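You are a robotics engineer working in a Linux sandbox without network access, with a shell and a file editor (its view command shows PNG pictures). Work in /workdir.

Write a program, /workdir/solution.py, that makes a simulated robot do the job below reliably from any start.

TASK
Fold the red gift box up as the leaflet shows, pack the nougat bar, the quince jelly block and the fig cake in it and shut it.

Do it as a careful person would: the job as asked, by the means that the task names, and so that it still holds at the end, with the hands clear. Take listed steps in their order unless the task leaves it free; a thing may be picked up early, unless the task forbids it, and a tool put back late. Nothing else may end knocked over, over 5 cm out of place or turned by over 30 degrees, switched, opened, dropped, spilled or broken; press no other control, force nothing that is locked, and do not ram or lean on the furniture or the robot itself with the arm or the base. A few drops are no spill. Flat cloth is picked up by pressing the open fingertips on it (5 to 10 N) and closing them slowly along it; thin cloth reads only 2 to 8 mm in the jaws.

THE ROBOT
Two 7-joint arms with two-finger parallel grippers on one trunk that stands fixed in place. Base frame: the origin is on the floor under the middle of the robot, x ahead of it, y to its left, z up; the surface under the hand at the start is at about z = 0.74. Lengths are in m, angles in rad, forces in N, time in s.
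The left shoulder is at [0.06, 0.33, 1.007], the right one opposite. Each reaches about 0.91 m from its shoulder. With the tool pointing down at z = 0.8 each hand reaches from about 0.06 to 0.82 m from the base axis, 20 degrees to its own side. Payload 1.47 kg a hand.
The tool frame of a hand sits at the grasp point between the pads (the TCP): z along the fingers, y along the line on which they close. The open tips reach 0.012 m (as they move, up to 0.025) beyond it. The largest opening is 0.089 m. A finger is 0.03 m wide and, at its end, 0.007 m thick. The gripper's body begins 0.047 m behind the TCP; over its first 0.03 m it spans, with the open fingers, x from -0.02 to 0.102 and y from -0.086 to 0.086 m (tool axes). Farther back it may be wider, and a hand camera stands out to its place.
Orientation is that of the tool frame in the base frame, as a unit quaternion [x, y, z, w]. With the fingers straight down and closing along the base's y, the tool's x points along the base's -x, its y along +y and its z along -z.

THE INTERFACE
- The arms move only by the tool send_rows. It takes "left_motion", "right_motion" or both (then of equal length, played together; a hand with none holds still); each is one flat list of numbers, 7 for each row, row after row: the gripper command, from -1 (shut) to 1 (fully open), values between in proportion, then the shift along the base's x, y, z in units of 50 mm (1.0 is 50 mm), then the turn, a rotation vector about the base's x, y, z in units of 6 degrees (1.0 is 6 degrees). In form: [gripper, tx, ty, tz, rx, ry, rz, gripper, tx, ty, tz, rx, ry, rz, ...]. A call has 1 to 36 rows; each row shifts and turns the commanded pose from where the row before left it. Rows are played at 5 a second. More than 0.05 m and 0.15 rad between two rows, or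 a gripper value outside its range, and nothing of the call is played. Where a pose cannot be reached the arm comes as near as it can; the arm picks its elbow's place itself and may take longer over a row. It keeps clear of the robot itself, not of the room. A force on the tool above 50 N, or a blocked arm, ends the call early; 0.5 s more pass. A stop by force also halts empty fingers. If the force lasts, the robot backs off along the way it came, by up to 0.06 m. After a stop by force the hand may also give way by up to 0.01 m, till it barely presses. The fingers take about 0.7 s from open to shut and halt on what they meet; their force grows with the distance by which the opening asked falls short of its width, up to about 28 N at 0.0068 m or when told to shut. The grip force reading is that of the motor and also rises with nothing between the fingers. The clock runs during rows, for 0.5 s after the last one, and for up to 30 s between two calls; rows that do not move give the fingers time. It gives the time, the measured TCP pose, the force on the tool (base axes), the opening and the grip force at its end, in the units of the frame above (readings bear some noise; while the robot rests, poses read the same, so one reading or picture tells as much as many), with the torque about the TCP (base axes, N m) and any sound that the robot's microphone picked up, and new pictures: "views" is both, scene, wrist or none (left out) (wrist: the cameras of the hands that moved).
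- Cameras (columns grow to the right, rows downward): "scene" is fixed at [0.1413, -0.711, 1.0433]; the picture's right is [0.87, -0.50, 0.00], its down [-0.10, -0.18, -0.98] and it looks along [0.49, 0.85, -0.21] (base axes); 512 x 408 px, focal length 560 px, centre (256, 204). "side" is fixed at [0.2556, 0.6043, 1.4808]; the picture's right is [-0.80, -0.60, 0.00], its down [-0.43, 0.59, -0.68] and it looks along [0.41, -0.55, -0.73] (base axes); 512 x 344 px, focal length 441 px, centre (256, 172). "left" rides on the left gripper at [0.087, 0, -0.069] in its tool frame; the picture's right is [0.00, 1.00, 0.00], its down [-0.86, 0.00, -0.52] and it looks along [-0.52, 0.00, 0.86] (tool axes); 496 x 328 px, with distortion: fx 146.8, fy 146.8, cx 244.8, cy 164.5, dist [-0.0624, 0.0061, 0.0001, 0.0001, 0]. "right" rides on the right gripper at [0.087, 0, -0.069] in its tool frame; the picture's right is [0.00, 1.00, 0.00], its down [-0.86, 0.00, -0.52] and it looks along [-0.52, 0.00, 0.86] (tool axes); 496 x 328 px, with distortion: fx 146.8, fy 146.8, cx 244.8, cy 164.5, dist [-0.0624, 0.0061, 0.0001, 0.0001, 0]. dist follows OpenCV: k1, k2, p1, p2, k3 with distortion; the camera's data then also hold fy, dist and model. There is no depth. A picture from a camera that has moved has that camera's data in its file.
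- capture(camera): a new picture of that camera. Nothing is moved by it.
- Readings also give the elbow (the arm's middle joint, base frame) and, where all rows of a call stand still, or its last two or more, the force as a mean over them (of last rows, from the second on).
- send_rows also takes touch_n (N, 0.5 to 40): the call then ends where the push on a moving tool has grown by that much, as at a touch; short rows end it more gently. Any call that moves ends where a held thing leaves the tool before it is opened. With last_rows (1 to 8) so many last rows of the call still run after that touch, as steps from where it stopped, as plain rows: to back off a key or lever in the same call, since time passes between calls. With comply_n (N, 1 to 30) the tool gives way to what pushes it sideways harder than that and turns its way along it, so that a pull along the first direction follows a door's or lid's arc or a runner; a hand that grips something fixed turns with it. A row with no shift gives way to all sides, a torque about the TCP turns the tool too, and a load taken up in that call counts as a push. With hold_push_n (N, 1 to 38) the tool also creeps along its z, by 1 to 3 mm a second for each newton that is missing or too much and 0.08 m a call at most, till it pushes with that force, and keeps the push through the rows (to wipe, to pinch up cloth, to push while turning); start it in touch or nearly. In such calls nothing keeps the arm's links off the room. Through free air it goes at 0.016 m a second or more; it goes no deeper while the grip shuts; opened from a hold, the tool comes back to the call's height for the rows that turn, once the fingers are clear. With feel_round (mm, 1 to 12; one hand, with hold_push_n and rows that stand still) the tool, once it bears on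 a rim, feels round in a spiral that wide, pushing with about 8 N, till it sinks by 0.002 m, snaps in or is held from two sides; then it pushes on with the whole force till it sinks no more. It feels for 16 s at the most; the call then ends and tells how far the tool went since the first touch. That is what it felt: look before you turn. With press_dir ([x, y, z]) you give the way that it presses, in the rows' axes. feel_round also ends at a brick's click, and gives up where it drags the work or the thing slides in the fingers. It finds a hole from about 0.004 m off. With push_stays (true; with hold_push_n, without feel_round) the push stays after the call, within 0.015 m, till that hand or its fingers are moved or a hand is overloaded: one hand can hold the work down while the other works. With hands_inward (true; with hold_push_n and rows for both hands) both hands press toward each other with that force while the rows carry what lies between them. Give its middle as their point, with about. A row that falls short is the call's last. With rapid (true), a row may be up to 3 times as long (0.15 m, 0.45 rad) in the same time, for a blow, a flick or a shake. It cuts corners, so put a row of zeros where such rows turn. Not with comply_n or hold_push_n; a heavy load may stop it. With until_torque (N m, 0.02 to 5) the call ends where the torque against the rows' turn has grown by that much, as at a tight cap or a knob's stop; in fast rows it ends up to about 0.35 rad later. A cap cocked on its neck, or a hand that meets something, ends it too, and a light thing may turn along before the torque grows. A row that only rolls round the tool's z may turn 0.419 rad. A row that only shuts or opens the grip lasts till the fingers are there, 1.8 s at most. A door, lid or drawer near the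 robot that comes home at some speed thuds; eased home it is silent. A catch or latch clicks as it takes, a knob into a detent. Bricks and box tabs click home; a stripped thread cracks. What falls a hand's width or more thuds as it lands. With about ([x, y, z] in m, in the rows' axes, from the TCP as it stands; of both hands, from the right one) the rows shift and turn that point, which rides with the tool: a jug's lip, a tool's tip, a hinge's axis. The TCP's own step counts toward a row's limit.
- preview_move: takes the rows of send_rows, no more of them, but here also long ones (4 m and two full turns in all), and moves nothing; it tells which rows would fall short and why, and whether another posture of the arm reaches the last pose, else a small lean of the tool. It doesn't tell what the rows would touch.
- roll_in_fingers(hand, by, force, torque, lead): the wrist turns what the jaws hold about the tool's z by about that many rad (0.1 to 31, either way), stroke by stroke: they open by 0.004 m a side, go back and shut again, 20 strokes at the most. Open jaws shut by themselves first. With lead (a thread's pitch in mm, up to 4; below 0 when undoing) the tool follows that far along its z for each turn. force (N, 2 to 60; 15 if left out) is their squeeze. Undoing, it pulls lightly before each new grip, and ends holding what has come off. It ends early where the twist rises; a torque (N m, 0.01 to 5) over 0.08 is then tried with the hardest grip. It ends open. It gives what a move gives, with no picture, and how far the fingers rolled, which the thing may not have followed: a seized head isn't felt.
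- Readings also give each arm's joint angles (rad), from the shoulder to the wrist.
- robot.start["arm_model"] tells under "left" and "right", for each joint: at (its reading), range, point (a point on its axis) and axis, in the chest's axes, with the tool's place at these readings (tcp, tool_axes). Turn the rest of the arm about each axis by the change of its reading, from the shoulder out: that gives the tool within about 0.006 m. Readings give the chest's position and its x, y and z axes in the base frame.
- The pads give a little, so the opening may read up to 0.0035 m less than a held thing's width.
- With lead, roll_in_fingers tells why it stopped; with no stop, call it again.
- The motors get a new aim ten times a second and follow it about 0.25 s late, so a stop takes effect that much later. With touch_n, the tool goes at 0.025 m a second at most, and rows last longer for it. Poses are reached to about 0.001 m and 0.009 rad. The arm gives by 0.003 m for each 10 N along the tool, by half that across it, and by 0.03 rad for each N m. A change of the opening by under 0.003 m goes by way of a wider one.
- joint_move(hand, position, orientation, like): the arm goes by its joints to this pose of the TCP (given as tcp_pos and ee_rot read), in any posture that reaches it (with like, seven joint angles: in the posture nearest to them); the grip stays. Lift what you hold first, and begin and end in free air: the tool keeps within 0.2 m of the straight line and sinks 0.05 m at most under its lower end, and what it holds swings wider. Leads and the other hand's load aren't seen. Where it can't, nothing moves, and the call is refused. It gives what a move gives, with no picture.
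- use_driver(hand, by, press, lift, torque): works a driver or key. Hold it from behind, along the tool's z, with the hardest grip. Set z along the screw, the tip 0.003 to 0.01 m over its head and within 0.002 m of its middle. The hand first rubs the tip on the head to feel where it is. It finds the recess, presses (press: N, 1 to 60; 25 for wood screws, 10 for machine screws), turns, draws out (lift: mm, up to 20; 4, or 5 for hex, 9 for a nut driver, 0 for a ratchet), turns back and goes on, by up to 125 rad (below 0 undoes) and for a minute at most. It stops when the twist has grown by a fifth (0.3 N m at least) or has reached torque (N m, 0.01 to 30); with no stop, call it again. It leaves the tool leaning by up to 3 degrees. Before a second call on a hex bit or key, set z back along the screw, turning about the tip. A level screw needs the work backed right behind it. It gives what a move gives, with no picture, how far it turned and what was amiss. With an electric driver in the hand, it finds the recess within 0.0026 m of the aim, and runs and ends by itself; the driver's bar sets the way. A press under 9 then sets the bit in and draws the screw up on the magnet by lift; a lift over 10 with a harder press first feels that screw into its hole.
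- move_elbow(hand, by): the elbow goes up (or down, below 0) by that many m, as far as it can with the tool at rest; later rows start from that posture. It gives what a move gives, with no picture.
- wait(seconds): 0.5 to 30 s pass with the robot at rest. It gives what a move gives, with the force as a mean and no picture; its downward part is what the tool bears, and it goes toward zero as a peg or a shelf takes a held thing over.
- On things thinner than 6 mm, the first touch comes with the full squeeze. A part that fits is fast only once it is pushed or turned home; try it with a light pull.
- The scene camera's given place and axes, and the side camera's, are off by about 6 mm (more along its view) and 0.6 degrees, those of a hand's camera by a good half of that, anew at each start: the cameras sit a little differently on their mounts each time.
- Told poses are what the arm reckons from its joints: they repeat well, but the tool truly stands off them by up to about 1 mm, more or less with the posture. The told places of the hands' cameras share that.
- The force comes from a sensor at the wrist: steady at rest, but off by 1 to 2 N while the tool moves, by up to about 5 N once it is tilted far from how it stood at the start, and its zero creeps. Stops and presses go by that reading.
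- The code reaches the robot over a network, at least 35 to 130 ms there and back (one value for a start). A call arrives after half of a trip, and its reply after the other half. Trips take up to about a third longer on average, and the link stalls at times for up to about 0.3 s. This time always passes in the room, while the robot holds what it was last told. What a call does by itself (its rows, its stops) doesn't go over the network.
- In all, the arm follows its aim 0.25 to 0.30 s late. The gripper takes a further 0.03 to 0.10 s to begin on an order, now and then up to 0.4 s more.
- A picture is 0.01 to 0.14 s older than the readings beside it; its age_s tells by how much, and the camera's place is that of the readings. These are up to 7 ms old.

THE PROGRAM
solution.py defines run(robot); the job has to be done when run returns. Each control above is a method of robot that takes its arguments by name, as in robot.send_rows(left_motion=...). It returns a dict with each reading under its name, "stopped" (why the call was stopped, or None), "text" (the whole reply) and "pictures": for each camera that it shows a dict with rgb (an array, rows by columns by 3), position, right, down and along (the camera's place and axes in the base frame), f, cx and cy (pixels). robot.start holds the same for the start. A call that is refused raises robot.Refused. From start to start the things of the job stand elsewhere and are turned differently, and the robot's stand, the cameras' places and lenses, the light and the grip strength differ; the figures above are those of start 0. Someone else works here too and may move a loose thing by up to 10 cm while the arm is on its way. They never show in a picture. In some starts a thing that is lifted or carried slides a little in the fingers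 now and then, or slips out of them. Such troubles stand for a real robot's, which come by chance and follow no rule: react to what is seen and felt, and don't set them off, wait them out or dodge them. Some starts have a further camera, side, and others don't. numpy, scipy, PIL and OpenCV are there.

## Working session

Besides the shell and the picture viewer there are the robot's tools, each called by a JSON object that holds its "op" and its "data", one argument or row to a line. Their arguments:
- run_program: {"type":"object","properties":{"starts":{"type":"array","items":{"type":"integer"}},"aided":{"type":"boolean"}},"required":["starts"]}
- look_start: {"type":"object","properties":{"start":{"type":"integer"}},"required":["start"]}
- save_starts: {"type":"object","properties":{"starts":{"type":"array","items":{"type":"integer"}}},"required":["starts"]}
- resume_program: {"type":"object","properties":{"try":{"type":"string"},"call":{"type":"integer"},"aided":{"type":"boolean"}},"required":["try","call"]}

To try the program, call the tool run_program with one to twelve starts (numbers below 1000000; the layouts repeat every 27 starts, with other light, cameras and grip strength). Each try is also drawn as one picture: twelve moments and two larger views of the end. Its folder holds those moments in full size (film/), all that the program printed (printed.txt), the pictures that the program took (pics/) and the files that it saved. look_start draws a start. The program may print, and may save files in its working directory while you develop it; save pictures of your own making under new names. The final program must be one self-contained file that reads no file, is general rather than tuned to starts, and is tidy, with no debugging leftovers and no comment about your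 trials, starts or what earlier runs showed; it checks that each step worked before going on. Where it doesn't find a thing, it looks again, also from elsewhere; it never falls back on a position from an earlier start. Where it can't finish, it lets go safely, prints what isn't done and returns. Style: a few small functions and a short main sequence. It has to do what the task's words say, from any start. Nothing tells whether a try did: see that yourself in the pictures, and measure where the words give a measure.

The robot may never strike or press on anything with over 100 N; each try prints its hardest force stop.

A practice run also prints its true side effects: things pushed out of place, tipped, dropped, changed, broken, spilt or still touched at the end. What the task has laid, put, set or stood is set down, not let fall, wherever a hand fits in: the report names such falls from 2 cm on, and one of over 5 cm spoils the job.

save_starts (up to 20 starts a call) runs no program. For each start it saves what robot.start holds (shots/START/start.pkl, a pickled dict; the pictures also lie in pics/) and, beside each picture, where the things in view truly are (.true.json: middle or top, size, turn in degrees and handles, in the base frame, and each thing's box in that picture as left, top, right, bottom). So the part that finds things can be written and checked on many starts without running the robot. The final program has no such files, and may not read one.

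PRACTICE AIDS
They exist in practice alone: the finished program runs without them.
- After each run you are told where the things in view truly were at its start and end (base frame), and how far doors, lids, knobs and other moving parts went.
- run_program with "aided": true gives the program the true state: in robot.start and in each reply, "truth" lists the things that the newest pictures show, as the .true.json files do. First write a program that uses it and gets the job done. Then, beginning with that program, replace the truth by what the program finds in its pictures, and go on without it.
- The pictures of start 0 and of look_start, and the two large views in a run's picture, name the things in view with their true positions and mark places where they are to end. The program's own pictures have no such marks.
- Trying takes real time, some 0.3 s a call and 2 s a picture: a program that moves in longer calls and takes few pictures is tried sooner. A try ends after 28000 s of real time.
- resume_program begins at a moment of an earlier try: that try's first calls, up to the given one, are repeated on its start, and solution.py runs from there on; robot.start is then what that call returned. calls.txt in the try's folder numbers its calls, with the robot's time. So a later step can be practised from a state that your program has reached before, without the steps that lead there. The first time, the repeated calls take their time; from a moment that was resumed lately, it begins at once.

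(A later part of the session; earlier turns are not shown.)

```bash
cd /workdir; cat src/see.py src/top.py
```

```text
import cv2
from core import *

NAMES = {1: 'right', -1: 'left'}


def mirrored(half):
    return half + [(-x, y) for x, y in half[::-1]]


def panels():
    """Each panel of the blank: the panel it hangs on, a point of its crease, its outward direction and its outline."""
    found = {'base': (None, (0, 0), (0, 0), mirrored([(83.25, -46.5), (83.25, 46.5)])),
             'front wall': ('base', (0, -46.5), (0, -1), mirrored([(80, -46.5), (80, -108.7), (10, -108.7), (7, -101.6), (1, -98.7)])),
             'back wall': ('base', (0, 46.5), (0, 1), mirrored([(80, 46.5), (80, 109.4)])),
             'lid': ('back wall', (0, 109.4), (0, 1), mirrored([(72, 109.4), (72, 199)])),
             'tuck': ('lid', (0, 199), (0, 1), mirrored([(67.5, 199), (67.5, 237), (65, 246), (58.5, 252.5), (49.5, 255)]))}
    ear = np.array([(80, 49.5), (119, 49.5), (122, 53), (122, 91), (97, 106), (80, 106.5)])
    flaps = {'front ear': ('front wall', ear * [1, -1]), 'back ear': ('back wall', ear),
             'wing': ('lid', [(72, 112), (80, 113), (97, 120), (110, 130), (126, 149), (126, 171.5), (72, 192.5)]),
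             'outer wall': ('base', [(83.25, -47), (146.3, -47), (146.3, 47), (83.25, 47)]),
             'wall top': ('outer wall', [(146.3, -43.5), (153.1, -43.5), (153.1, 43.5), (146.3, 43.5)]),
             'inner wall': ('wall top', [(153.1, -43.3), (213, -40.5), (213, 40.5), (153.1, 43.3)])}
    for side, name in NAMES.items():
        for flap, (parent, outline) in flaps.items():
            outline = np.multiply(outline, [side, 1])
            found[f'{name} {flap}'] = (parent if parent in found else f'{name} {parent}', (outline[0, 0], 0), (side, 0), outline)
    return found


def rim(outline, step=4):
    corners = np.array(outline, float)
    sides = [np.linspace(a, b, int(np.hypot(*(b - a)) // step) + 1, endpoint=False) for a, b in zip(corners, np.roll(corners, -1, 0))]
    return np.pad(np.vstack(sides), [(0, 0), (0, 1)])


def normals(points):
    """The outward directions along a closed outline."""
    along = (np.roll(points, -1, 0) - np.roll(points, 1, 0)) * np.sign(cv2.contourArea(points.astype('f4'), True))
    return along[:, ::-1] * [1, -1] / (np.linalg.norm(along, axis=1, keepdims=True) + 1e-9)


PANELS = panels()
CREASES = list(PANELS)[1:]
RIMS = [rim(panel[3]) for panel in PANELS.values()]
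OUTWARD = [normals(points[:, :2]) for points in RIMS]


def placed(state):
    """Turn and shift of every panel's middle plane; a state is x, y, yaw and the angle of every crease."""
    turn = np.eye(3)
    turn[:2, :2] = spin(state[2])
    found = {'base': (turn, np.array([*state[:2], TABLE + CARD / 2]))}
    for name, a in zip(CREASES, np.radians(state[3:])):
        parent, point, (x, y), _ = PANELS[name]
        k = np.array([[0, 0, -x], [0, 0, -y], [x, y, 0]])
        fold, point = np.eye(3) + np.sin(a) * k + (1 - np.cos(a)) * k @ k, np.array([*point, 0])
        turn, shift = found[parent]
        found[name] = turn @ fold, shift + turn @ (point - fold @ point)
    return list(found.values())


def block(x, y, z):
    return [(a, b, c) for a in x for b in y for c in z]


HOUSING = np.array(block((76, 113), (-15, 15), (-62, -100)))


def gripper_parts(gap):
    """Rough convex hulls of a gripper, in its tool frame."""
    parts = [block((-16, 16), (s * gap / 2, s * (gap / 2 + 9)), [tip_reach(gap)]) + block((-16, 16), (s * gap / 2, s * (gap / 2 + 14)), [-18])
             for s in (1, -1)]
    parts += [block((-16, 16), (0, s * (gap / 2 + 17)), [-20]) + block((-16, 16), (0, s * (gap / 3 + 60)), (-45, -70)) for s in (1, -1)]
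    parts += [block((-24, 24), (-55, 55), [-47]) + block((-47, 40), (-50, 50), (-100, -330))]
    share = np.linspace(0, 1, 7)[:, None, None, None]
    return [(share * part + (1 - share) * part[:, None]).reshape(-1, 3) for part in map(np.array, parts)]


class View:
    """A picture of a hand's camera, with the pixels marked that the grippers hide."""

    def __init__(self, hand):
        picture = hand.rig.robot.capture(camera=hand.name)['pictures'][hand.name]
        self.name, self.lens, self.mount, self.wood = hand.name, picture, hand.mount, hand.wood
        self.place = np.array(picture['position']) * 1000
        self.axes = np.array([picture[k] for k in ('right', 'down', 'along')])
        self.rgb = picture['rgb'].astype('f4')
        self.chroma = self.rgb @ np.float32([1, -2, 1])
        self.red = cv2.blur(self.chroma, (2, 2)) / (cv2.blur(self.rgb.sum(2), (2, 2)) + 30)
        hidden = np.zeros(self.red.shape, 'u1')
        for each in hand, hand.other:
            pose = each.measured()
            for part in gripper_parts(each.read('finger_gap') * 1000) + [HOUSING] * (each is not hand):
                part = pose[:3] + attitude(pose).apply(part)
                part = part[(part - self.place) @ self.axes[2] > 0.25 * np.linalg.norm(part - self.place, axis=1)]
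                if len(part):
                    cv2.fillConvexPoly(hidden, cv2.convexHull(self.pixels(part).astype('i4')), 1)
        self.clear = 1 - cv2.dilate(hidden, np.ones((11, 11), 'u1'))

    def pixels(self, points):
        q = (points - self.place) @ self.axes.T - self.mount[:3]
        q = q + np.cross(np.radians(self.mount[3:]), q)
        q = q[..., :2] / np.maximum(q[..., 2:], np.linalg.norm(q, axis=-1, keepdims=True) / 5)
        r2, (k1, k2, *_) = (q * q).sum(-1, keepdims=True), self.lens['dist']
        return q * (1 + k1 * r2 + k2 * r2 * r2) * [self.lens['f'], self.lens['fy']] + [self.lens['cx'], self.lens['cy']]

    def faces(self, planes):
        """Pixels of the rims of all panels, each on the face of the card that bounds it in the picture."""
        found = []
        for points, out, (turn, shift) in zip(RIMS, OUTWARD, planes):
            eye = (self.place - shift) @ turn
            face = np.sign(eye[2]) * np.where(((eye - points)[:, :2] * out).sum(1) > 0, -0.5, 1)
            found.append((points + np.outer(face, [0, 0, CARD / 2])) @ turn.T + shift)
        return self.pixels(np.vstack(found))

    def cover(self, planes):
        rims = np.split(self.faces(planes), np.cumsum([len(points) for points in RIMS])[:-1])
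        mask = np.zeros(self.red.shape, 'u1')
        for points in rims:
            cv2.fillPoly(mask, [np.round(points * 8).astype('i4')], 1, shift=3)
        return mask, rims

    def edges(self, planes, reach):
        """For the rim points on the box's outline: their numbers, their normals, and where red ends in the picture."""
        mask, rims = self.cover(planes)
        points, out = np.vstack(rims), np.vstack([normals(points) for points in rims])
        along = out[:, ::-1] * [-1, 1]

        def across(image, offsets, aside=0):
            return sample(image, (points + aside * along)[:, None] + out[:, None] * np.array(offsets)[:, None])

        t = np.arange(-reach - 1, reach + 1.1, 0.5)
        fall = sum(across(self.chroma, t - 1, k) - across(self.chroma, t + 1, k) for k in (-1, 0, 1))
        fits = (across(self.red, t - 2) > 0.17) & (across(self.red, t + 2) < 0.15) & (across(self.clear, t) > 0)
        score = (fall * fits * np.exp(-t * t / reach ** 2))[:, 1:-1] * ((fall[:, 1:-1] >= fall[:, :-2]) & (fall[:, 1:-1] > fall[:, 2:]))
        due = (across(mask, [2, 3.5, 5]).max(1) == 0) & (across(mask, [-1.5, -3]).min(1) > 0) & (across(self.clear, [-3, 3]).min(1) > 0)
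        index = np.flatnonzero(due & (score.max(1) > 0))
        best = score[index].argmax(1) + 1
        a, b, c = (fall[index, best + k] for k in (-1, 0, 1))
        return index, out[index], points[index] + out[index] * (t[best] + 0.25 * (a - c) / (a - 2 * b + c))[:, None], due.sum()


def sample(image, pixels):
    pixels = pixels.astype('f4')
    return cv2.remap(image, pixels[..., 0], pixels[..., 1], cv2.INTER_LINEAR)


def fit(views, state, spread, mounts=None):
    """Lays the box's outline on the red edges. Given mounts, also learns how each camera sits on its hand.
    Returns the state and the share of the outline that was found."""
    cameras = list(mounts or {})
    prior = np.concatenate([state, [0], *[np.zeros(6) for _ in cameras]])
    spread = np.concatenate([spread, [0.3], *[[3, 3, 3, 0.4, 0.4, 0.4] for _ in cameras]])
    n, p = len(state), prior.copy()

    def misses(p, matches):
        planes = placed(p[:n])
        for k, name in enumerate(cameras):
            mounts[name][:] = p[n + 1 + 6 * k:][:6]
        return np.concatenate([((view.faces(planes)[index] - seen) * out).sum(1) + p[n] for view, (index, out, seen, _) in zip(views, matches)])

    for reach in 12, 10, 7, 5, 3, 3, 2:
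        matches = [view.edges(placed(p[:n]), reach) for view in views]
        miss = misses(p, matches)
        slope = np.array([(misses(p + step, matches) - miss) * 100 for step in np.diag(spread / 100)]).T
        step = np.zeros(len(p))
        for _ in range(5):
            weight = 1 / (1 + ((miss + slope @ step) * 4 / reach) ** 2) ** 2 / max(reach / 3, 1) ** 2
            step = -np.linalg.solve(slope.T * weight @ slope + np.eye(len(p)), slope.T * weight @ miss + (p - prior) / spread)
        p += step * spread
    return p[:n], np.sum(np.abs(misses(p, matches)) < 1) / max(sum(match[3] for match in matches), 30)


def search(views, state, far, swing):
    """The place, within far and swing of the state's, where most of the box falls on red."""
    inside = [points[::6] * 0.85 + points.mean(0) * 0.15 for points in RIMS]
    cloud = np.vstack([points @ turn.T + shift for points, (turn, shift) in zip(inside, placed(np.r_[0, 0, 0, state[3:]]))])
    maps = [cv2.blur(np.where(view.clear, (view.red > 0.17) - 0.6, 0).astype('f4'), (5, 5)) for view in views]
    state = state.copy()
    for far, swing, step in (far, swing, 18), (18, 9, 4):
        shifts = np.mgrid[-far:far + 1:step, -far:far + 1:step, 0:1].reshape(3, -1).T + [*state[:2], 0]
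        yaws = state[2] + np.arange(-swing, swing + 1, step / 2)
        scores = [sum(sample(image, view.pixels(shifts[:, None] + np.c_[cloud[:, :2] @ spin(yaw).T, cloud[:, 2]])).sum(1)
                      for view, image in zip(views, maps)) for yaw in yaws]
        k, m = np.unravel_index(np.argmax(scores), np.shape(scores))
        state[:3] = *shifts[m, :2], yaws[k]
    return state


def survey(rig, height=200):
    """Views of the whole table from both hands, each looking four ways."""
    for hand in rig.hands:
        hand.jump(ROOM.of(hand).pose([200, 480, height + 40]))
    views = []
    for (y, x, z), turn in ((150, 520, 15), 0), ((190, 560, -5), 90), ((170, 580, -5), 180), ((130, 560, -15), 270):
        rig.both([[ROOM.of(hand).pose([y, x, height + z], turn=turn) for hand in rig.hands]], rest=1)
        views += map(View, rig.hands)
    return views


def likeliest(views, state, index):
    """The angle of one crease at which the box covers the most red and the least else."""
    votes = [view.clear * ((view.red > 0.17) - 0.5) for view in views]

    def score(angle):
        planes = placed(np.r_[state[:index], angle, state[index + 1:]])
        return sum((view.cover(planes)[0] * vote).sum() for view, vote in zip(views, votes))

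    return max(range(0, 121, 10), key=score)


class Box:
    """What is known of the box: where it lies and how far each crease is folded."""

    def __init__(self, rig, views):
        self.doubt, self.unchecked = np.full(len(CREASES), 0.3), []
        self.state = search(views[:2] + views[-2:], np.r_[540, 20, 0, np.zeros(len(CREASES))], 220, 180)
        self.state, share = fit(views, self.state, np.r_[10, 10, 5, self.doubt / 30], {hand.name: hand.mount for hand in rig.hands})
        if share < 0.5:
            raise Unfinished('finding the flat box')

    def __getitem__(self, crease):
        return self.state[3 + CREASES.index(crease)]

    def expect(self, crease, angle, doubt=4, check=True):
        """Notes where a step should have left a crease, for the next look to check."""
        k = CREASES.index(crease)
        self.state[3 + k], self.doubt[k] = angle, doubt
        self.unchecked += [3 + k] * check

    @property
    def place(self):
        return self.state[:3].copy()

    def away(self, place):
        return np.linalg.norm((self.place - place) * [1, 1, 2])

    def of(self, hand):
        return Frame(*self.place, hand.side)

    def raised(self):
        points = np.vstack([points[::3] @ turn.T + shift for points, (turn, shift) in zip(RIMS, placed(self.state))])
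        return points[points[:, 2] > TABLE + 25]

    def measure(self, *hands):
        """Brings the state up to date from where the hands are; returns how far the box has moved."""
        views, spread, before = [View(hand) for hand in hands], np.r_[6, 6, 4, self.doubt], self.place
        found = fit(views, self.state, spread)
        while self.unchecked:
            index, state = self.unchecked.pop(0), self.state.copy()
            state[index] = likeliest(views, found[0], index)
            if abs(state[index] - found[0][index]) > 12:
                other = fit(views, state, spread)
                if other[1] > found[1] + 0.04:
                    found, self.state = other, state
        if found[1] < 0.6:
            found = max(found, fit(views, search(views, self.state, 126, 36), spread), key=lambda pair: pair[1])
        (self.state, self.share), self.views = found, views
        return self.away(before)

    def ready(self, hand, turn=270):
        hand.settle(self.of(hand).pose([200, -30, 200], turn=turn))

    def look(self, hand, at=(170, -10, 190), lean=10, turn=270):
        for _ in range(3):
            hand.go(self.of(hand).pose(at, (lean, 0), turn), gap=OPEN, rest=2)
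            if self.measure(hand) < 30:
                break
from see import *

SWEET_HIGH = 16.0
SWEETS = {'nougat bar': (105, 30), 'quince jelly block': (56, 38), 'fig cake': (56, 40)}
COLOUR = {'nougat bar': (0, -1.5, 3), 'quince jelly block': (0.3, 2.3, -1.7), 'fig cake': (-3, 3, 0)}
SIDE_SHOWN = {'nougat bar': 0, 'quince jelly block': SWEET_HIGH, 'fig cake': SWEET_HIGH}


class Top:
    """The views merged into one picture from above, of the plane at height z; colours are relative to the table's."""

    def __init__(self, views, middle, half, step, z=SWEET_HIGH / 2):
        self.views, self.step, self.corner = views, step, np.subtract(middle, half)
        self.xy = np.dstack(np.mgrid[0:2 * half[0]:step, 0:2 * half[1]:step]) + self.corner
        layers = []
        for view in views:
            pixels = view.pixels(np.dstack([self.xy, np.full(self.xy.shape[:2], TABLE + z)]))
            layers.append(np.ma.array(np.log(sample(view.rgb, pixels) + 8) - view.wood, mask=np.dstack([sample(view.clear, pixels) == 0] * 3)))
        merged = np.ma.median(np.ma.stack(layers), 0)
        self.log, self.seen = merged.filled(-2).astype('f4'), ~np.ma.getmaskarray(merged)[..., 0]
        self.warm, self.yellow = np.moveaxis(-np.diff(self.log), 2, 0)

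    def paint(self, shapes, margin=0):
        mask = np.ones(self.xy.shape[:2], 'u1')
        for shape in shapes:
            cv2.fillPoly(mask, [np.round((shape - self.corner)[:, ::-1] / self.step).astype('i4')], 0)
        return cv2.distanceTransform(mask, cv2.DIST_L2, 5) * self.step <= margin

    def mean(self, image, yaw, size, at=(0, 0)):
        """The image's mean over a rectangle that is turned by yaw, for every place."""
        n = int((np.hypot(*size) / 2 + np.hypot(*at)) / self.step) + 1
        inside = np.abs(np.dstack(np.mgrid[-n:n + 1, -n:n + 1]) * self.step @ spin(yaw) - at) - np.divide(size, 2)
        kernel = np.clip(0.5 - inside / self.step, 0, 1).prod(2)
        return cv2.filter2D(image.astype('f4'), -1, kernel / kernel.sum(), borderType=cv2.BORDER_REPLICATE)


def outline_contrast(views, name, places):
    """For each place, how sharply the sweet's colour ends at the four sides of a sweet that would lie there."""
    corners = rectangle(np.zeros(3), SWEETS[name])
    points = np.vstack([np.linspace(a, b, 10)[1:-1] for a, b in zip(corners, np.roll(corners, -1, 0))]) @ [1, 1j]
    turn = np.exp(1j * np.radians(places[:, 2:]))
    points, out = places[:, :2] @ [[1], [1j]] + turn * points, turn * np.repeat([1, -1j, -1, 1j], 8)
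    total, count = 0, 0
    for view in views:
        near = ((view.place[:2] @ [1, 1j] - points) / out).real > 0
        z = TABLE + SWEET_HIGH - near * SIDE_SHOWN[name]
        step = out * max(2, np.linalg.norm(view.place - [*places[0, :2], TABLE]) / 90)
        inner, outer = (view.pixels(np.dstack([p.real, p.imag, z])) for p in (points - step, points + step))
        change = (np.log(sample(view.rgb, inner) + 15) - np.log(sample(view.rgb, outer) + 15)) @ COLOUR[name]
        clear = sample(view.clear, outer)
        total, count = total + (np.tanh(change) * clear).reshape(-1, 4, 8).sum(2), count + clear.reshape(-1, 4, 8).sum(2)
    sides = (total + 0.3) / (count + 1.5)
    return (sides.mean(1) + sides.min(1)) / 2


def sharpen(views, name, place):
    for far, swing in (8, 40), (3, 10), (1, 3):
        places = place + np.mgrid[-4:5, -4:5, -4:5].reshape(3, -1).T * [far, far, swing] / 4
        scores = outline_contrast(views, name, places)
        place = places[scores.argmax()]
    return scores.max(), place


def find_sweet(top, name):
    """Picks out patches of the sweet's colour and size; returns x, y and the bearing of the best outlined one, or None."""
    size, found = np.array(SWEETS[name]), [(0.22, None)]
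    like = top.seen & {'nougat bar': (np.abs(top.warm + 0.03) < 0.25) & (top.yellow < -0.08) & (top.log[..., 2] > -0.3),
                       'quince jelly block': (top.yellow > 0.25) & (top.warm < 0.4), 'fig cake': top.warm < -0.18}[name]
    yaws = np.arange(0, 180, 15)
    patches = np.array([1.6 * top.mean(like, yaw, size) - 1.2 * top.mean(like, yaw, size + 20) for yaw in yaws])
    for _ in range(12):
        k, i, j = np.unravel_index(patches.argmax(), patches.shape)
        if patches[k, i, j] < 0.3:
            break
        for yaw in yaws[k], yaws[k] + 90:
            contrast, place = sharpen(top.views, name, np.r_[top.xy[i, j], yaw])
            found.append((contrast * patches[k, i, j], place))
        patches[:, np.linalg.norm(top.xy - top.xy[i, j], axis=2) < 45] = 0
    top.found = sorted(found, key=lambda pair: -pair[0])
    return max(found, key=lambda pair: pair[0])[1]


def rectangle(place, size):
    return np.array([(1, 1), (1, -1), (-1, -1), (-1, 1)]) * np.divide(size, 2) @ spin(place[2]).T + place[:2]


def footprint(place):
    return [np.array(panel[3]) @ spin(place[2]).T + place[:2] for panel in PANELS.values()]


def front_edge(views, blank):
    """The x at which the table's top begins."""
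    top = Top(views, (blank[0] - 170, blank[1]), (150, 280), 2, 0)
    steps = np.ma.array(np.abs(top.log[2:] - top.log[:-2]).sum(2), mask=top.paint(footprint(blank), 10)[1:-1])
    return top.xy[1 + np.ma.median(steps, 1).argmax(), 0, 0]


def shoulder(side):
    return np.array([60, -330 * side])


class Table:
    """What lies on the table round the flat blank, and where there is room."""

    def __init__(self, views, blank):
        top = Top(views, blank[:2], (320, 320), 4)
        ring = top.paint(footprint(blank), 50) & ~top.paint(footprint(blank), 10)
        for name in NAMES.values():
            own = [view for view in views if view.name == name]
            seen = Top(own, blank[:2], (320, 320), 4)
            own[0].wood += np.median(seen.log[ring & seen.seen], 0)
        self.top = top = Top(views, (610, 0), (290, 540), 2)
        self.blank = top.paint(footprint(blank), 8)
        self.sweets = {name: find_sweet(top, name) for name in SWEETS}
        light = top.log[..., 1] - cv2.medianBlur(np.clip(top.log[..., 1] * 50 + 150, 0, 255).astype('u1'), 25) / 50 + 3
        bare = (np.abs(cv2.blur(top.warm, (3, 3))) < 0.09) & (np.abs(cv2.blur(top.yellow, (3, 3))) < 0.13) & (light > -0.3)
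        bare |= self.blank | top.paint(self.shapes(), 12)
        parts = cv2.connectedComponents(cv2.morphologyEx(bare.astype('u1'), cv2.MORPH_OPEN, np.ones((9, 9), 'u1')))[1]
        self.front = front_edge(views, blank)
        self.bare = (parts == np.median(parts[self.blank])) & (top.xy[..., 0] > self.front)
        # The lid points away from the robot, and the end of the tuck flap is just within one hand's reach.
        self.work_place = np.array([max(470, self.front + 70), np.copysign(np.clip(abs(blank[1]), 70, 100), blank[1]), -90])

    def shapes(self, but=None):
        return [rectangle(place, SWEETS[name]) for name, place in self.sweets.items() if name != but and place is not None]

    def rims(self, but):
        return np.vstack([np.zeros((0, 2))] + [rim(shape)[:, :2] for shape in self.shapes(but)])

    def cluttered(self, points):
        return 1 - sample(self.bare.astype('f4'), ((points - self.top.corner) / self.top.step)[None, :, ::-1]).mean()

    def spot(self, name, views):
        """Finds a sweet again near the place where it was."""
        contrast, place = sharpen(views, name, self.sweets[name])
        if contrast < 0.38:
            place = find_sweet(Top(views, self.sweets[name][:2], (170, 170), 2), name)
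        self.sweets[name] = place
        return place

    def seek(self, rig, name):
        """Makes sure that a place is known for the sweet, if need be from a new survey."""
        for height in 280, 320:
            if self.sweets[name] is None:
                for hand in rig.hands:
                    hand.rise(height)
                self.sweets[name] = find_sweet(Top(survey(rig, height), (610, 0), (290, 540), 2), name)
        if self.sweets[name] is None:
            raise Unfinished(f'finding the {name}')
        return self.sweets[name]

    def route(self, start, goal):
        """Places along which the blank slides: so far in that the nearer finger stays on the table, round, and across."""
        yaws = np.linspace(start[2], goal[2], int(abs(goal[2] - start[2])) // 3 + 2)
        turning = [(max(goal[0], self.front + 6 + 150 * abs(sd(65.5 - abs(wrap(yaw, 180))))), start[1], yaw) for yaw in yaws]
        return np.vstack([np.linspace(start, turning[0], 4), turning, np.linspace(turning[-1], goal, 4)])

    def lane(self, start, goal):
        """What the blank sweeps on its way to the goal, and where fingers come down beside it there."""
        shapes = [shape for place in self.route(start, goal) for shape in footprint(place) + [rectangle(place, (290, 130))]]
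        shapes += [rectangle((*(goal[:2] + spin(goal[2]) @ at), goal[2]), size)
                   for at, size in (((0, -15), (520, 50)), ((0, 70), (110, 420)))]
        return self.top.paint(shapes, 14)

    def room(self, name, lane, side):
        """The nearest spot for a sweet that is off the lane and within easy reach."""
        top, place, size = self.top, self.sweets[name], np.array(SWEETS[name])
        taken = lane | ~self.bare | top.paint(self.shapes(name), 22) | (top.xy[..., 0] < max(self.front + 15, 400))
        near = np.linalg.norm(top.xy - place[:2], axis=2) + 3 * np.maximum(np.linalg.norm(top.xy - shoulder(side), axis=2) - 620, 0)
        near[np.linalg.norm(top.xy - shoulder(side), axis=2) > 690] = np.inf
        spots = []
        for yaw in 0, 45, 90, 135:
            cost = near + 1e5 * top.mean(taken, yaw, size + 8) + 600 * top.mean(taken, yaw, size + 40)
            spots.append((cost.min(), *top.xy.reshape(-1, 2)[cost.argmin()], yaw))
        return np.array(min(spots)[1:])
```

```bash
cd /workdir; cat src/carry.py dev/h.py dev/fake.py dev/kin.py dev/ed.py dev/v.py
```

```text
from steps import *

BULK = np.array(block((-47, 24), (-30, 30), [-110]) + block((-16, 16), (-85, 85), [-60]) + list(HOUSING))
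LIFT = 45


def stretch(hand, pose):
    """How far the wrist is from the shoulder."""
    return np.linalg.norm(pose[:3] + attitude(pose).apply([0, 0, -270]) - [*shoulder(hand.side), 1007])


class Grasp:
    """A way to take a sweet: along its length (0) or width (1), with the hand pitched toward its camera."""

    def __init__(self, hand, box, table, name, jaws, pitch, depth=13):
        self.hand, self.box, self.table, self.name = hand, box, table, name
        self.jaws, self.pitch, self.width = jaws, pitch, SWEETS[name][jaws]
        self.z = max(SWEET_HIGH - depth, 3 + PAD * abs(sd(pitch)))

    def pose(self, place, above=0):
        return Frame(*place).pose([0, 0, self.z + above], (self.pitch, 0), 270, (0, 0, tip_reach(self.width)))

    def strain(self, place):
        """How ill it suits the arm and the surroundings; the place's third figure is the camera's bearing."""
        pose = self.pose(place)
        bulk = (pose[:3] + attitude(pose).apply(BULK))[:, :2]
        tips = rectangle(place, (30, self.width + 34))
        box = np.linalg.norm(bulk[:, None] - self.box.raised()[:, :2], axis=2).min(initial=99)
        others = np.linalg.norm(tips[:, None] - self.table.rims(self.name), axis=2).min(initial=99)
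        turn = (180 - place[2]) * self.hand.side
        return (max(stretch(self.hand, pose) - 670, 0) + 2 * max(-turn, turn - 300, 0) + abs(self.pitch) / 3 + 3 * max(35 - box, 0)
                + 3 * max(15 - others, 0) + 20 * self.table.cluttered(bulk))

    def aim(self, place):
        """The best of the bearings at which the jaws fit a sweet at this place, and its strain."""
        first = (place[2] + 90 * (1 - self.jaws)) % 180
        return min(((self.strain(p), p) for p in (np.r_[place[:2], first + 180 * k] for k in range(-2, 4))), key=lambda pair: pair[0])

    def take(self):
        """Looks at the sweet twice on the way down, takes it gently and lifts it; False if it was not there or is not held."""
        hand, table = self.hand, self.table
        aim = self.aim(table.sweets[self.name])[1]
        hand.rise(self.box.raised()[:, 2].max(initial=TABLE + 100) - TABLE + 25)
        hand.settle(np.r_[self.pose(aim)[:2], hand.pose[2], self.pose(aim)[3:]], gap=OPEN)
        for above in 120, 50:
            hand.fly(self.pose(aim, above), rest=1)
            place = table.spot(self.name, [View(hand)])
            if place is None or np.linalg.norm(place[:2] - aim[:2]) > 20:
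                return False
            aim = np.r_[place[:2], aim[2] + wrap(place[2] + 90 * (1 - self.jaws) - aim[2], 180)]
        hand.go(self.pose(aim, 20), gap=self.width + 20, rest=1)
        if hand.touch(self.pose(aim), 3, 3):
            return False
        for gap in self.width + np.arange(3.5, -1.4, -1.2):
            hand.go(gap=gap, rest=3)
            if hand.read('grasp_force') > 1.8:
                break
        hand.loaded = True
        return self.carry(self.pose(aim, LIFT), step=10)

    def carry(self, *way, step=20):
        """Moves on with the sweet; if it is lost on the way, it is looked for where the hand then is."""
        held = self.hand.go(*way, step=step) and self.hand.read('grasp_force') > 0.8
        self.table.sweets[self.name] = np.r_[self.hand.pose[:2], self.hand.pose[5] + 90 * (1 - self.jaws)]
        return held

    def let_go(self, wider=20):
        self.hand.loaded = False
        self.hand.go(gap=self.width + wider, rest=3)

    def shift(self, goal):
        aim = self.aim(goal)[1]
        if self.take() and self.carry(self.pose(aim, LIFT)) and self.carry(self.pose(aim, 1), step=8):
            self.table.sweets[self.name] = goal
        self.let_go()
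        self.hand.rise(90)

    def lay_in(self, lean, turn, way, wider):
        """Carries the sweet round the side of the box and lowers it along the way, as far as the hand fits."""
        hand, box = self.hand, self.box

        def pose(q):
            return box.of(hand).pose(q, lean, turn, (0, 0, tip_reach(self.width)))

        x, y, _ = hand.where(box.of(hand))
        outside = [np.r_[box.of(hand).point([*q, 0])[:2], hand.pose[2:]] for q in [(max(x, 240), y), (240, -30)]]
        if not self.carry(*outside, pose([240, -30, self.z + LIFT]), pose([170, *way[0][1:]])):
            return self.let_go()
        box.measure(hand)
        if not self.carry(*map(pose, way[:-1]), step=15):
            return self.let_go(wider)
        hand.touch(pose(way[-1]), 7, 2)
        LOG('laid', hand.where(box.of(hand), (0, 0, tip_reach(self.width))), hand.read('wrist_force'))
        self.let_go(wider)
        hand.go(*map(pose, way[-2::-1]), pose(np.add(way[0], [0, -10, 30])), step=15, rest=1)
        box.measure(hand)
        self.table.spot(self.name, box.views)


def best(grasps, *places):
    return min(((sum(grasp.aim(place)[0] for place in places), grasp) for grasp in grasps), key=lambda pair: pair[0])


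def shift(hand, box, table, name, goal):
    grasps = [Grasp(hand, box, table, name, jaws, pitch, 11) for jaws in (1, 0) for pitch in range(-36, 37, 12) if SWEETS[name][jaws] < 60]
    best(grasps, table.sweets[name], goal)[1].shift(goal)


def packed(box, place):
    return place is not None and (np.abs((place[:2] - box.place[:2]) @ spin(box.place[2])) < [65, 42]).all()


def pack(rig, box, table, name):
    """The bar lies along the front; the two small sweets lie behind it, left and right of the middle."""
    place = table.seek(rig, name)
    hand, bar = rig.nearest(place - box.place), SWEETS[name][0] > 60
    grasps = [Grasp(hand, box, table, name, 1, pitch, 8) for pitch in (-12, 0, 12, 20)] if bar else [Grasp(hand, box, table, name, 0, 16)]
    strain, grasp = best(grasps, place)
    LOG('pack', name, hand.name, strain, grasp.pitch)
    small = [box.of(hand).local([*other[:2], 0])[0] for key, other in table.sweets.items() if SWEETS[key][0] < 60 and packed(box, other)]
    x = -33 if sum(small) > 0 else 33
    if packed(box, place):
        return True
    if strain > 35:
        shift(hand, box, table, name, np.r_[box.of(hand).point([200, -15, 0])[:2], box.place[2]])
    elif not grasp.take():
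        grasp.let_go()
    elif bar:
        grasp.lay_in((grasp.pitch, 0), 270, [(0, -45, 90), (0, -22, 78), (0, -17, 66), (0, -17, 20)], 6)
    else:
        grasp.lay_in((-12 * np.sign(x), -16), 0, [(x, -10, 90), (x * 0.8, -5, 60), (x * 0.9, 21, 35), (x, 21, 25), (x, 21, 14)], 7)
    stand_by(hand, box)
    return packed(box, table.sweets[name])


def stand_by(hand, box):
    """Takes the hand up and to its own side of the box."""
    hand.rise(130)
    x, y, _ = hand.where(box.of(hand))
    hand.go(np.r_[box.of(hand).point([max(x, 220), y, 200]), 0, 0, hand.pose[5]])


def corner_pose(hand, place, corner, clear, z):
    """The shut fingers in an inner corner of the blank's outline; far out, the hand leans toward the robot."""
    c, s = abs(sd(place[2])), abs(cd(place[2]))
    x, y = place[:2] + spin(place[2]) @ (corner * (np.array([122 + PAD * c + FINGER * s, 47 + PAD * s + FINGER * c]) + clear))
    lean = np.clip((np.linalg.norm([x, y] - shoulder(hand.side)) - 650) / 4, 0, 25)
    return ROOM.of(hand).pose([-y * hand.side, x, z], (0, -lean), 270, (0, 0, TIP + FINGER * sd(lean)))


def slide(rig, box, table, goal):
    """Cages the blank between two opposite inner corners of its outline and slides it, a quarter turn at the most."""
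    quarter = (box.place[2] + np.clip(goal[2] - box.place[2], -4, 4)) // 90
    yaw = np.clip(goal[2], 90 * quarter, 90 * quarter + 90)
    goal = goal if yaw == goal[2] else table.route(box.place, np.r_[goal[:2], yaw])[-4]
    corner = np.array([1, -1 if quarter % 2 else 1])
    corner = corner * np.sign((spin(box.place[2]) @ (corner * [137, 62]))[1])

    def cage(place, clear, heights):
        return [corner_pose(hand, place, -hand.side * corner, clear, z) for hand, z in zip(rig.hands, np.resize(heights, 2))]

    above = cage(box.place, 8, 150)
    rig.both([[np.r_[pose[:5], hand.pose[5]] for hand, pose in zip(rig.hands, above)]])
    for hand, pose in zip(rig.hands, above):
        hand.jump(pose)
    rig.both([cage(box.place, 8, 70)], rest=1)
    if box.measure(*rig.hands) < 20:
        rig.both([cage(box.place, 8, 15), cage(box.place, 8, 5)], step=12)
        felt = [hand.where(ROOM)[2] - 1 - FINGER * sd(abs(pose[3])) if hand.touch(pose) else 0.9 for hand, pose in zip(rig.hands, cage(box.place, 8, -3))]
        LOG('felt', *felt)
        way = table.route(box.place, goal)
        if max(felt) < 1 and rig.both([cage(place, 2, felt) for place in way] + [cage(way[-1], 7, felt)], step=10):
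            box.state[:3] = way[-1]
    rig.both([[np.r_[hand.pose[:2], TABLE + 175, hand.pose[3:]] for hand in rig.hands]], rest=1)
    box.measure(*rig.hands)
# development harness: logs estimates against the truth, can overrule them, checkpoints stages
import sys; sys.path.insert(0,'/workdir/src')
import builtins, pickle, os, glob, traceback, copy, time
import core, see, top, steps, carry, main
from main import *
_log=open('log.txt','w')
def log(*a):
    builtins.print(f'[{P.n}]',*[np.round(x,1).tolist() if isinstance(x,np.ndarray) else (round(float(x),1) if isinstance(x,(float,np.floating)) else x) for x in a],file=_log,flush=True)
for m in (core,see,top,steps,carry,main): m.LOG=log
SH={c:''.join(w[0] for w in c.split()) if len(c.split())>2 else c.split()[0] if c[:4] not in('left','righ') else c[0]+'wing' for c in CREASES}
T={}; FRESH=set(); SAVED=[]; OPT={'cheat':0,'sweet':0,'save':1}
def note(r):
    for t in r.get('truth') or []:
        n=t['name'].replace('red gift box ','').replace('tuck flap','tuck').replace('lid wing','wing'); T[n]=t; FRESH.add(n)
class Proxy:
    n=0
    def __getattr__(s,name):
        def call(**kw):
            try: r=getattr(s.robot,name)(**kw)
            except s.Refused as e: s.n+=1; log('REFUSED',name,str(e)[:200]); raise
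            s.n+=1; note(r); st=r.get('stopped')
            if st and 'as much as was asked' not in st: log('STOP',st[:110],np.array(r['left_wrist_force']),np.array(r['right_wrist_force']))
            if r.get('heard'): log('HEARD',r['heard'])
            for l in r['text'].split('\n'):
                if 'reach' in l or 'short' in l: log('NOTE',l[:170])
            return r
        return call
P=Proxy()
def true_place(n): t=T[n]; return np.r_[np.array(t['centre'][:2])*1000,t['yaw']]
def true_state(est):
    s=est.copy(); s[:3]=true_place('red gift box'); s[2]=est[2]+wrap(s[2]-est[2])
    for k,c in enumerate(CREASES):
        if c in FRESH and 'now' in T[c]: s[3+k]=T[c]['now']
    return s
def slim(v):
    v=copy.copy(v); v.rgb=v.rgb.astype('u1'); v.lens={k:x for k,x in v.lens.items() if k!='rgb'}; del v.chroma,v.red; return v
def save(kind,*a):
    if OPT['save']:
        with open('views.pkl','ab') as f: pickle.dump((kind,P.n,*a),f)
_measure=Box.measure; shown={}
def measure(box,*hands,**kw):
    FRESH.clear(); prior=box.state.copy(); t0=time.process_time(); r=_measure(box,*hands,**kw)
    if not T:
        log('look',box.place,round(box.share,2),' '.join(f'{SH[c]}={box[c]:.0f}' for c in CREASES if abs(box[c]-prior[3+CREASES.index(c)])>2)); save('box',[slim(v) for v in box.views],prior,box.doubt.copy(),None); return r
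    s=true_state(box.state); o=[]
    for k,c in enumerate(CREASES):
        if abs(s[3+k]-shown.get(c,0))>2.5 or abs(s[3+k]-box[c])>5: o.append(f'{SH[c]}={s[3+k]:.0f}'+(f'({box[c]:.0f})' if abs(s[3+k]-box[c])>2 else '')); shown[c]=s[3+k]
    log(''.join(h.name[0] for h in hands),np.round(s[:3]).astype(int).tolist(),'err',box.place-s[:3],f'{box.share:.2f}',*o,f"tilt {T['red gift box']['tilt']}" if T['red gift box']['tilt']>1 else '')
    save('box',[slim(v) for v in box.views],prior,box.doubt.copy(),s)
    if OPT['cheat']: box.state=s; return np.linalg.norm((s-prior)[:3]*[1,1,2])
    return r
Box.measure=measure
_spot=Table.spot
def spot(table,name,views,*a,**kw):
    prior=table.sweets[name].copy(); p=_spot(table,name,views,*a,**kw); t=true_place(name) if name in T else None
    save('sweet',[slim(v) for v in views],name,prior,t)
    log('spot',name[:3],p if t is None else t,'' if t is None else None if p is None else np.r_[(p-t)[:2],wrap(p[2]-t[2],180)])
    if OPT['sweet']: p=table.sweets[name]=t
    return p
Table.spot=spot
def peek(hand,tag):
    if not T or not OPT.get('peek',1): return
    FRESH.clear(); P.capture(camera='scene'); t=T['red gift box']; fr=Frame(*true_place('red gift box'),hand.side)
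    log('peek',tag,*[f"{SH[c]}={T[c]['now']:.0f}" for c in ('front wall','back wall','lid','tuck','left wing','right wing') if c in FRESH],hand.read('wrist_force'),hand.read('grasp_force'),np.round(true_place('red gift box')),t['tilt'])
for m in (core,see,top,steps,carry,main): m.PEEK=peek
def traced(mod,name,show=None):
    f=getattr(mod,name)
    def g(*a,**k):
        n=P.n; r=f(*a,**k); log(name,f'from {n}','' if r is None else r,*(show(*a,**k) if show else [])); return r
    if isinstance(mod,type): setattr(mod,name,g)
    else:
        for m in (steps,carry,main):
            if getattr(m,name,None) is f: setattr(m,name,g)
def begin(robot,**opt):
    OPT.update(opt); P.robot=robot; P.start=robot.start; P.Refused=robot.Refused; note(robot.start); return Rig(P)
def checkpoint(rig,box,table):
    b=copy.copy(box); b.views=None
    pickle.dump((b,table,[(h.pose,h.gap,h.mount,h.wood,h.loaded) for h in rig.hands]),open(f'ck{P.n}.pkl','wb'))
def restore(rig,run,n):
    box,table,hs=pickle.load(open(glob.glob(f'/workdir/runs/{run}*/ck{n}.pkl')[0],'rb')); P.n=n
    for h,k in zip(rig.hands,hs): h.pose,h.gap,h.mount,h.wood,h.loaded=k
    return box,table
def play(robot,first=0,last=99,resume=None,**opt):
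    rig=begin(robot,**opt)
    try:
        if resume: box,table=restore(rig,*resume)
        else:
            views=survey(rig); box=Box(rig,views); table=Table(views,box.place)
            save('survey',[slim(v) for v in views],{n:true_place(n) for n in [*SWEETS,'red gift box'] if n in T})
            if T:
                log('survey',true_place('red gift box'),box.place-true_place('red gift box'),*[None if p is None else np.round(np.r_[(p-true_place(n))[:2],wrap(p[2]-true_place(n)[2],180)]) for n,p in table.sweets.items()])
                if OPT['sweet']: table.sweets={n:true_place(n) for n in SWEETS}
        for stage in main.STAGES[first:last]:
            checkpoint(rig,box,table); log('==',stage.__name__,rig.reply['t']); stage(rig,box,table)
        checkpoint(rig,box,table); log('== end',rig.reply['t'])
    except Exception as e: log(traceback.format_exc()[-700:])
def state_at(run,n):
    with open(glob.glob(f'/workdir/runs/{run}*/views.pkl')[0],'rb') as f:
        while True:
            r=pickle.load(f)
            if r[0]=='box' and r[1]==n: return r
def tab(hand,tag,box=None):
    if not T: return
    FRESH.clear(); P.capture(camera=hand.other.name); n=hand.name; g=lambda c:T[c]['now'] if c in T else 0
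    if f'{n} inner wall' not in FRESH or f'{n} outer wall' not in FRESH or f'{n} wall top' not in FRESH: k=set(FRESH); P.capture(camera='scene'); FRESH.update(k)
    a=[g(f'{n} {c}') for c in ('outer wall','wall top','inner wall')]; c=np.cumsum(a); L=np.array([63.05,6.8,62.9])
    fr=Frame(*true_place('red gift box'),hand.side); gap=hand.read('finger_gap')*1000
    log(tag,a,'tab',np.r_[83.25+L@cd(c),1.5+L@sd(c)],'F/B',g('front wall'),g('back wall'),'ears',g(f'{n} front ear'),g(f'{n} back ear'),'pad',hand.where(fr,(PAD,gap/2,tip_reach(gap))),'g',gap,hand.read('grasp_force'),'F',hand.read('wrist_force')@fr.axes,'box',np.round(np.array(T['red gift box']['centre'])*1000),T['red gift box']['yaw'],T['red gift box']['tilt'])
for m in (core,see,top,steps,carry,main): m.TAB=tab
# kinematic stand-in: catches Python errors, far reaches and near misses
import os,sys
from v import *
if os.environ.get('SRC'):
    for m in ('core','see','top','steps','carry','main'): del sys.modules[m]
    sys.path.insert(0,os.environ['SRC']); from main import *
from kin import Arm
import core,see,top,steps,carry,main,json,traceback,types
def truth(s):
    T={}
    for f in glob.glob(f'/workdir/shots/{s}/pics/*.true.json'):
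        d=json.load(open(f))
        for t in (d if isinstance(d,list) else d['things']): T[t['name']]=t
    return {n:np.r_[np.array(t['centre'][:2])*1000,t['yaw']] for n,t in T.items() if n in SWEETS or n=='red gift box'}
class Fake:
    class Refused(Exception): pass
    def __init__(s,n):
        s.start=pickle.load(open(f'/workdir/shots/{n}/start.pkl','rb')); s.r=dict(s.start); s.t=0; s.far={}; s.calls=0; s.arm={h:Arm(s.start,h) for h in ('left','right')}; s.trace=[]
    def reply(s,**k): s.calls+=1; s.r={**s.r,'stopped':None,'text':'','heard':None,**k}; return s.r
    def wait(s,seconds): s.t+=seconds; return s.reply()
    def capture(s,camera): return {'pictures':s.start['pictures']}
    def joint_move(s,hand,position,orientation,like):
        a=s.arm[hand]; q0=a.q.copy(); a.nearest(np.array(position),Rot.from_quat(orientation).as_matrix(),np.array(like)); s.t+=.6+np.abs(a.q-q0).max()*1.2
        s.trace.append((hand,'JUMP',a.q.copy(),a.swing(q0,a.q))); return s.reply(**{hand+'_tcp_pos':position,hand+'_ee_rot':orientation,hand+'_joint angles':a.q.copy(),hand+'_elbow':a.elbow()})
    def move_elbow(s,hand,by):
        a=s.arm[hand]; a.lift(by); s.t+=2; s.trace.append((hand,'ELBOW',a.q.copy(),0)); return s.reply(**{hand+'_joint angles':a.q.copy(),hand+'_elbow':a.elbow()})
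    def send_rows(s,**k):
        o={}; chain=[f.name for f in traceback.extract_stack() if f.filename.split('/')[-1] in('steps.py','carry.py','main.py') and f.name[0]!='<'][-2:]; who=[f.name for f in traceback.extract_stack() if f.filename.split('/')[-1] in('steps.py','carry.py','main.py')][-1:]
        for h,side in (('left',-1),('right',1)):
            if h+'_motion' not in k: continue
            rows=np.reshape(k[h+'_motion'],(-1,7)); assert 1<=len(rows)<=36; p=np.array(s.r[h+'_tcp_pos']); R=Rot.from_quat(s.r[h+'_ee_rot'])
            for i,r in enumerate(rows):
                assert np.linalg.norm(r[1:4])<=1.0001 and np.linalg.norm(r[4:])*6<=8.59,(who,r)
                p=p+r[1:4]*.05; R=Rot.from_rotvec(r[4:]*6,degrees=True)*R
                d=np.linalg.norm(p*1000+R.apply([0,0,-270])-[60,-330*side,1007])
                if d>700: s.far[who[0] if who else '']=max(s.far.get(who[0] if who else '',0),round(d))
                e=s.arm[h].track(p,R.as_matrix()); s.trace.append((h,'/'.join(chain),s.arm[h].q.copy(),e))
                if 'touch_n' in k and who!=['take'] and i>=len(rows)*.62: break
            g=(r[0]+1)/2*OPEN
            o.update({h+'_joint angles':s.arm[h].q.copy(),h+'_elbow':s.arm[h].elbow(),h+'_tcp_pos':p,h+'_ee_rot':R.as_quat(),h+'_finger_gap':max(g,3)/1000,h+'_grasp_force':3 if g else 28,h+'_wrist_force':[0,0,k.get('hold_push_n',0)]})
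        s.t+=len(rows)*.2+.6
        if 'touch_n' in k and who!=['take']: o['stopped']='touch'
        if who==['roll_wall']: o['heard']='click'
        return s.reply(**o)
for m in (core,see,top,steps,carry,main): m.PEEK=m.TAB=lambda *a:0; m.LOG=lambda *a:OUT.append(a) if a[0] in('pack','front') else 0
def measure(box,*h): box.unchecked=[]; box.views=[]; return 0
Box.measure=measure; Table.spot=lambda t,n,v:t.sweets[n]; carry.View=lambda h:0
for n in map(int,sys.argv[1:]):
    OUT=[]; T=truth(n); f=Fake(n); rig=Rig(f); b=T['red gift box']
    for h in rig.hands: h.rig=rig
    f.capture=lambda camera:{'pictures':{camera:{'dist':[0,0],'fy':f.start['pictures'][camera]['f'],**{k:v for k,v in f.start['pictures'][camera].items() if v is not None}}}}
    V=[View(h) for h in rig.hands]; box=Box.__new__(Box); box.state=np.r_[b,np.zeros(16)]; box.doubt=np.zeros(16); box.unchecked=[]
    top.front_edge=lambda *a:402 if n in (0,2,3,11,15,17,18,26) else 353; table=Table(V,b); table.sweets={k:T[k].copy() for k in SWEETS}
    keep=see.View; see.View=lambda h:0; see.survey(rig); see.View=keep
    try:
        for st in STAGES: st(rig,box,table)
    except Exception: print(traceback.format_exc()[-500:])
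    print(n,b.astype(int),round(f.t),f.calls,f.far,*[f'{a[1][0]}{a[2][0]}{a[3]:.0f}' if a[0]=='pack' else f'{a[1]:.0f}' for a in OUT])
    import itertools
    for h in ('left','right'):
        for k,g in itertools.groupby([t for t in f.trace if t[0]==h],key=lambda t:t[1]):
            g=list(g); Q=np.array([t[2] for t in g]); e=max(t[3] for t in g); lim=f.arm[h].range; near=np.minimum(Q-lim[:,0],lim[:,1]-Q).min(0)
            bad=[f'j{i+1}:{near[i]:.2f}' for i in range(7) if near[i]<.15]
            if os.environ.get('V') or bad or e>(30 if k=='JUMP' else 1.5): print('  ',h[0],k[-28:],' '.join(f'{v:.1f}' for v in Q[-1]),f'e{e:.0f}' if e>1.5 else '',*bad)
import numpy as np
from scipy.spatial.transform import Rotation as Rot
def rod(a,t):
    K=np.array([[0,-a[2],a[1]],[a[2],0,-a[0]],[-a[1],a[0],0]]); return np.eye(3)+np.sin(t)*K+(1-np.cos(t))*K@K
class Arm:
    def __init__(s,start,h):
        m=start['arm_model'][h]; s.at,s.P,s.A=map(np.array,(m['at'],m['point'],m['axis'])); s.A=s.A/np.linalg.norm(s.A,axis=1)[:,None]
        s.tcp=np.array(m['tcp']); s.T=np.array(m['tool_axes']).T; s.ch=np.array(start['chest position']); s.q=np.array(start[h+'_joint angles'],float); s.range=np.array(m['range'])
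    def fk(s,q):
        R=np.eye(3); t=np.zeros(3); P=[]; A=[]
        for a0,a,p,ax in zip(s.at,q,s.P,s.A):
            P.append(R@p+t+s.ch); A.append(R@ax); r=rod(ax,a-a0); t=R@(p-r@p)+t; R=R@r
        p=R@s.tcp+t+s.ch; P=np.array(P); A=np.array(A)
        return p,R@s.T,np.vstack([np.cross(A,p-P).T,A.T*.3]),P
    def elbow(s): return s.fk(s.q)[3][3]
    def step(s,p,R,pull=None):
        p0,R0,J,_=s.fk(s.q); E=R@R0.T; e=np.r_[p-p0,.3*Rot.from_matrix(E).as_rotvec()]; free=np.ones(7,bool)
        for _ in range(2):
            Jf=J*free; G=Jf.T@np.linalg.inv(Jf@Jf.T+1e-4*np.eye(6)); d=G@e
            if pull is not None: d=d+(np.eye(7)-np.linalg.pinv(Jf)@Jf)@(pull*free)
            d*=min(1,.15/max(np.abs(d).max(),1e-9)); out=(s.q+d<s.range[:,0])|(s.q+d>s.range[:,1])
            if not out.any(): break
            free&=~out
        s.q=np.clip(s.q+d,*s.range.T); return np.linalg.norm(e)*1000
    def track(s,p,R):
        for _ in range(12):
            e=s.step(p,R)
            if e<.3: break
        return e
    def nearest(s,p,R,like):
        s.q=like.astype(float).copy()
        for _ in range(60): s.step(p,R,.3*(like-s.q))
        s.track(p,R)
    def swing(s,a,b):
        P=np.array([s.fk(q)[0] for q in np.linspace(a,b,9)]); return np.linalg.norm(P-np.linspace(P[0],P[-1],9),axis=1).max()*1000
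    def lift(s,by):
        p,R,_,P=s.fk(s.q); z=P[3,2]+by
        for _ in range(80):
            g=np.array([(s.fk(s.q+d)[3][3,2]-s.elbow()[2])*1e3 for d in np.eye(7)*1e-3]); s.step(p,R,np.clip((z-s.elbow()[2])*20,-1,1)*g*3)
        s.track(p,R)
def sub(f,*pairs):
    s=open(f).read()
    for a,b in pairs:
        assert s.count(a)==1,(f,a,s.count(a)); s=s.replace(a,b)
    open(f,'w').write(s)
def cut(f,a,b,new):
    s=open(f).read(); i=s.index(a); j=s.index(b,i) if b else len(s); open(f,'w').write(s[:i]+new+s[j:])
import sys,glob,time,pickle; sys.path.insert(0,'/workdir/src')
from main import *
def fat(v):
    v.rgb=v.rgb.astype('f4'); v.chroma=v.rgb@np.float32([1,-2,1]); v.red=cv2.blur(v.chroma,(2,2))/(cv2.blur(v.rgb.sum(2),(2,2))+30); return v
def records(pat,kind):
    for d in sorted(glob.glob(f'/workdir/runs/{pat}*/views.pkl')):
        with open(d,'rb') as f:
            while True:
                try: r=pickle.load(f)
                except EOFError: break
                if r[0]==kind: yield (d.split('/')[-2],r[1],[fat(v) for v in r[2]],*r[3:])
def draw(v,state,sc=1.5):
    im=cv2.resize(v.rgb[...,::-1].astype('u1'),None,fx=sc,fy=sc,interpolation=cv2.INTER_CUBIC)
    m=cv2.resize(v.clear,None,fx=sc,fy=sc,interpolation=0); im[m==0]=im[m==0]//2+np.uint8([100,0,0])
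    if state is None: return im
    pl=placed(state)
    for p in v.faces(pl): cv2.circle(im,tuple(np.round((p+.5)*sc-.5).astype(int).tolist()),0,(255,255,0),-1)
    for p in v.edges(pl,3)[2]: cv2.circle(im,tuple(np.round((p+.5)*sc-.5).astype(int).tolist()),1,(0,255,0),-1)
    return im
def tile(ims,c,name='a'):
    ims=list(ims); ims+=[ims[0]*0]*(-len(ims)%c); cv2.imwrite(f'/workdir/view/{name}.png',np.vstack([np.hstack(ims[i:i+c]) for i in range(0,len(ims),c)]))
```

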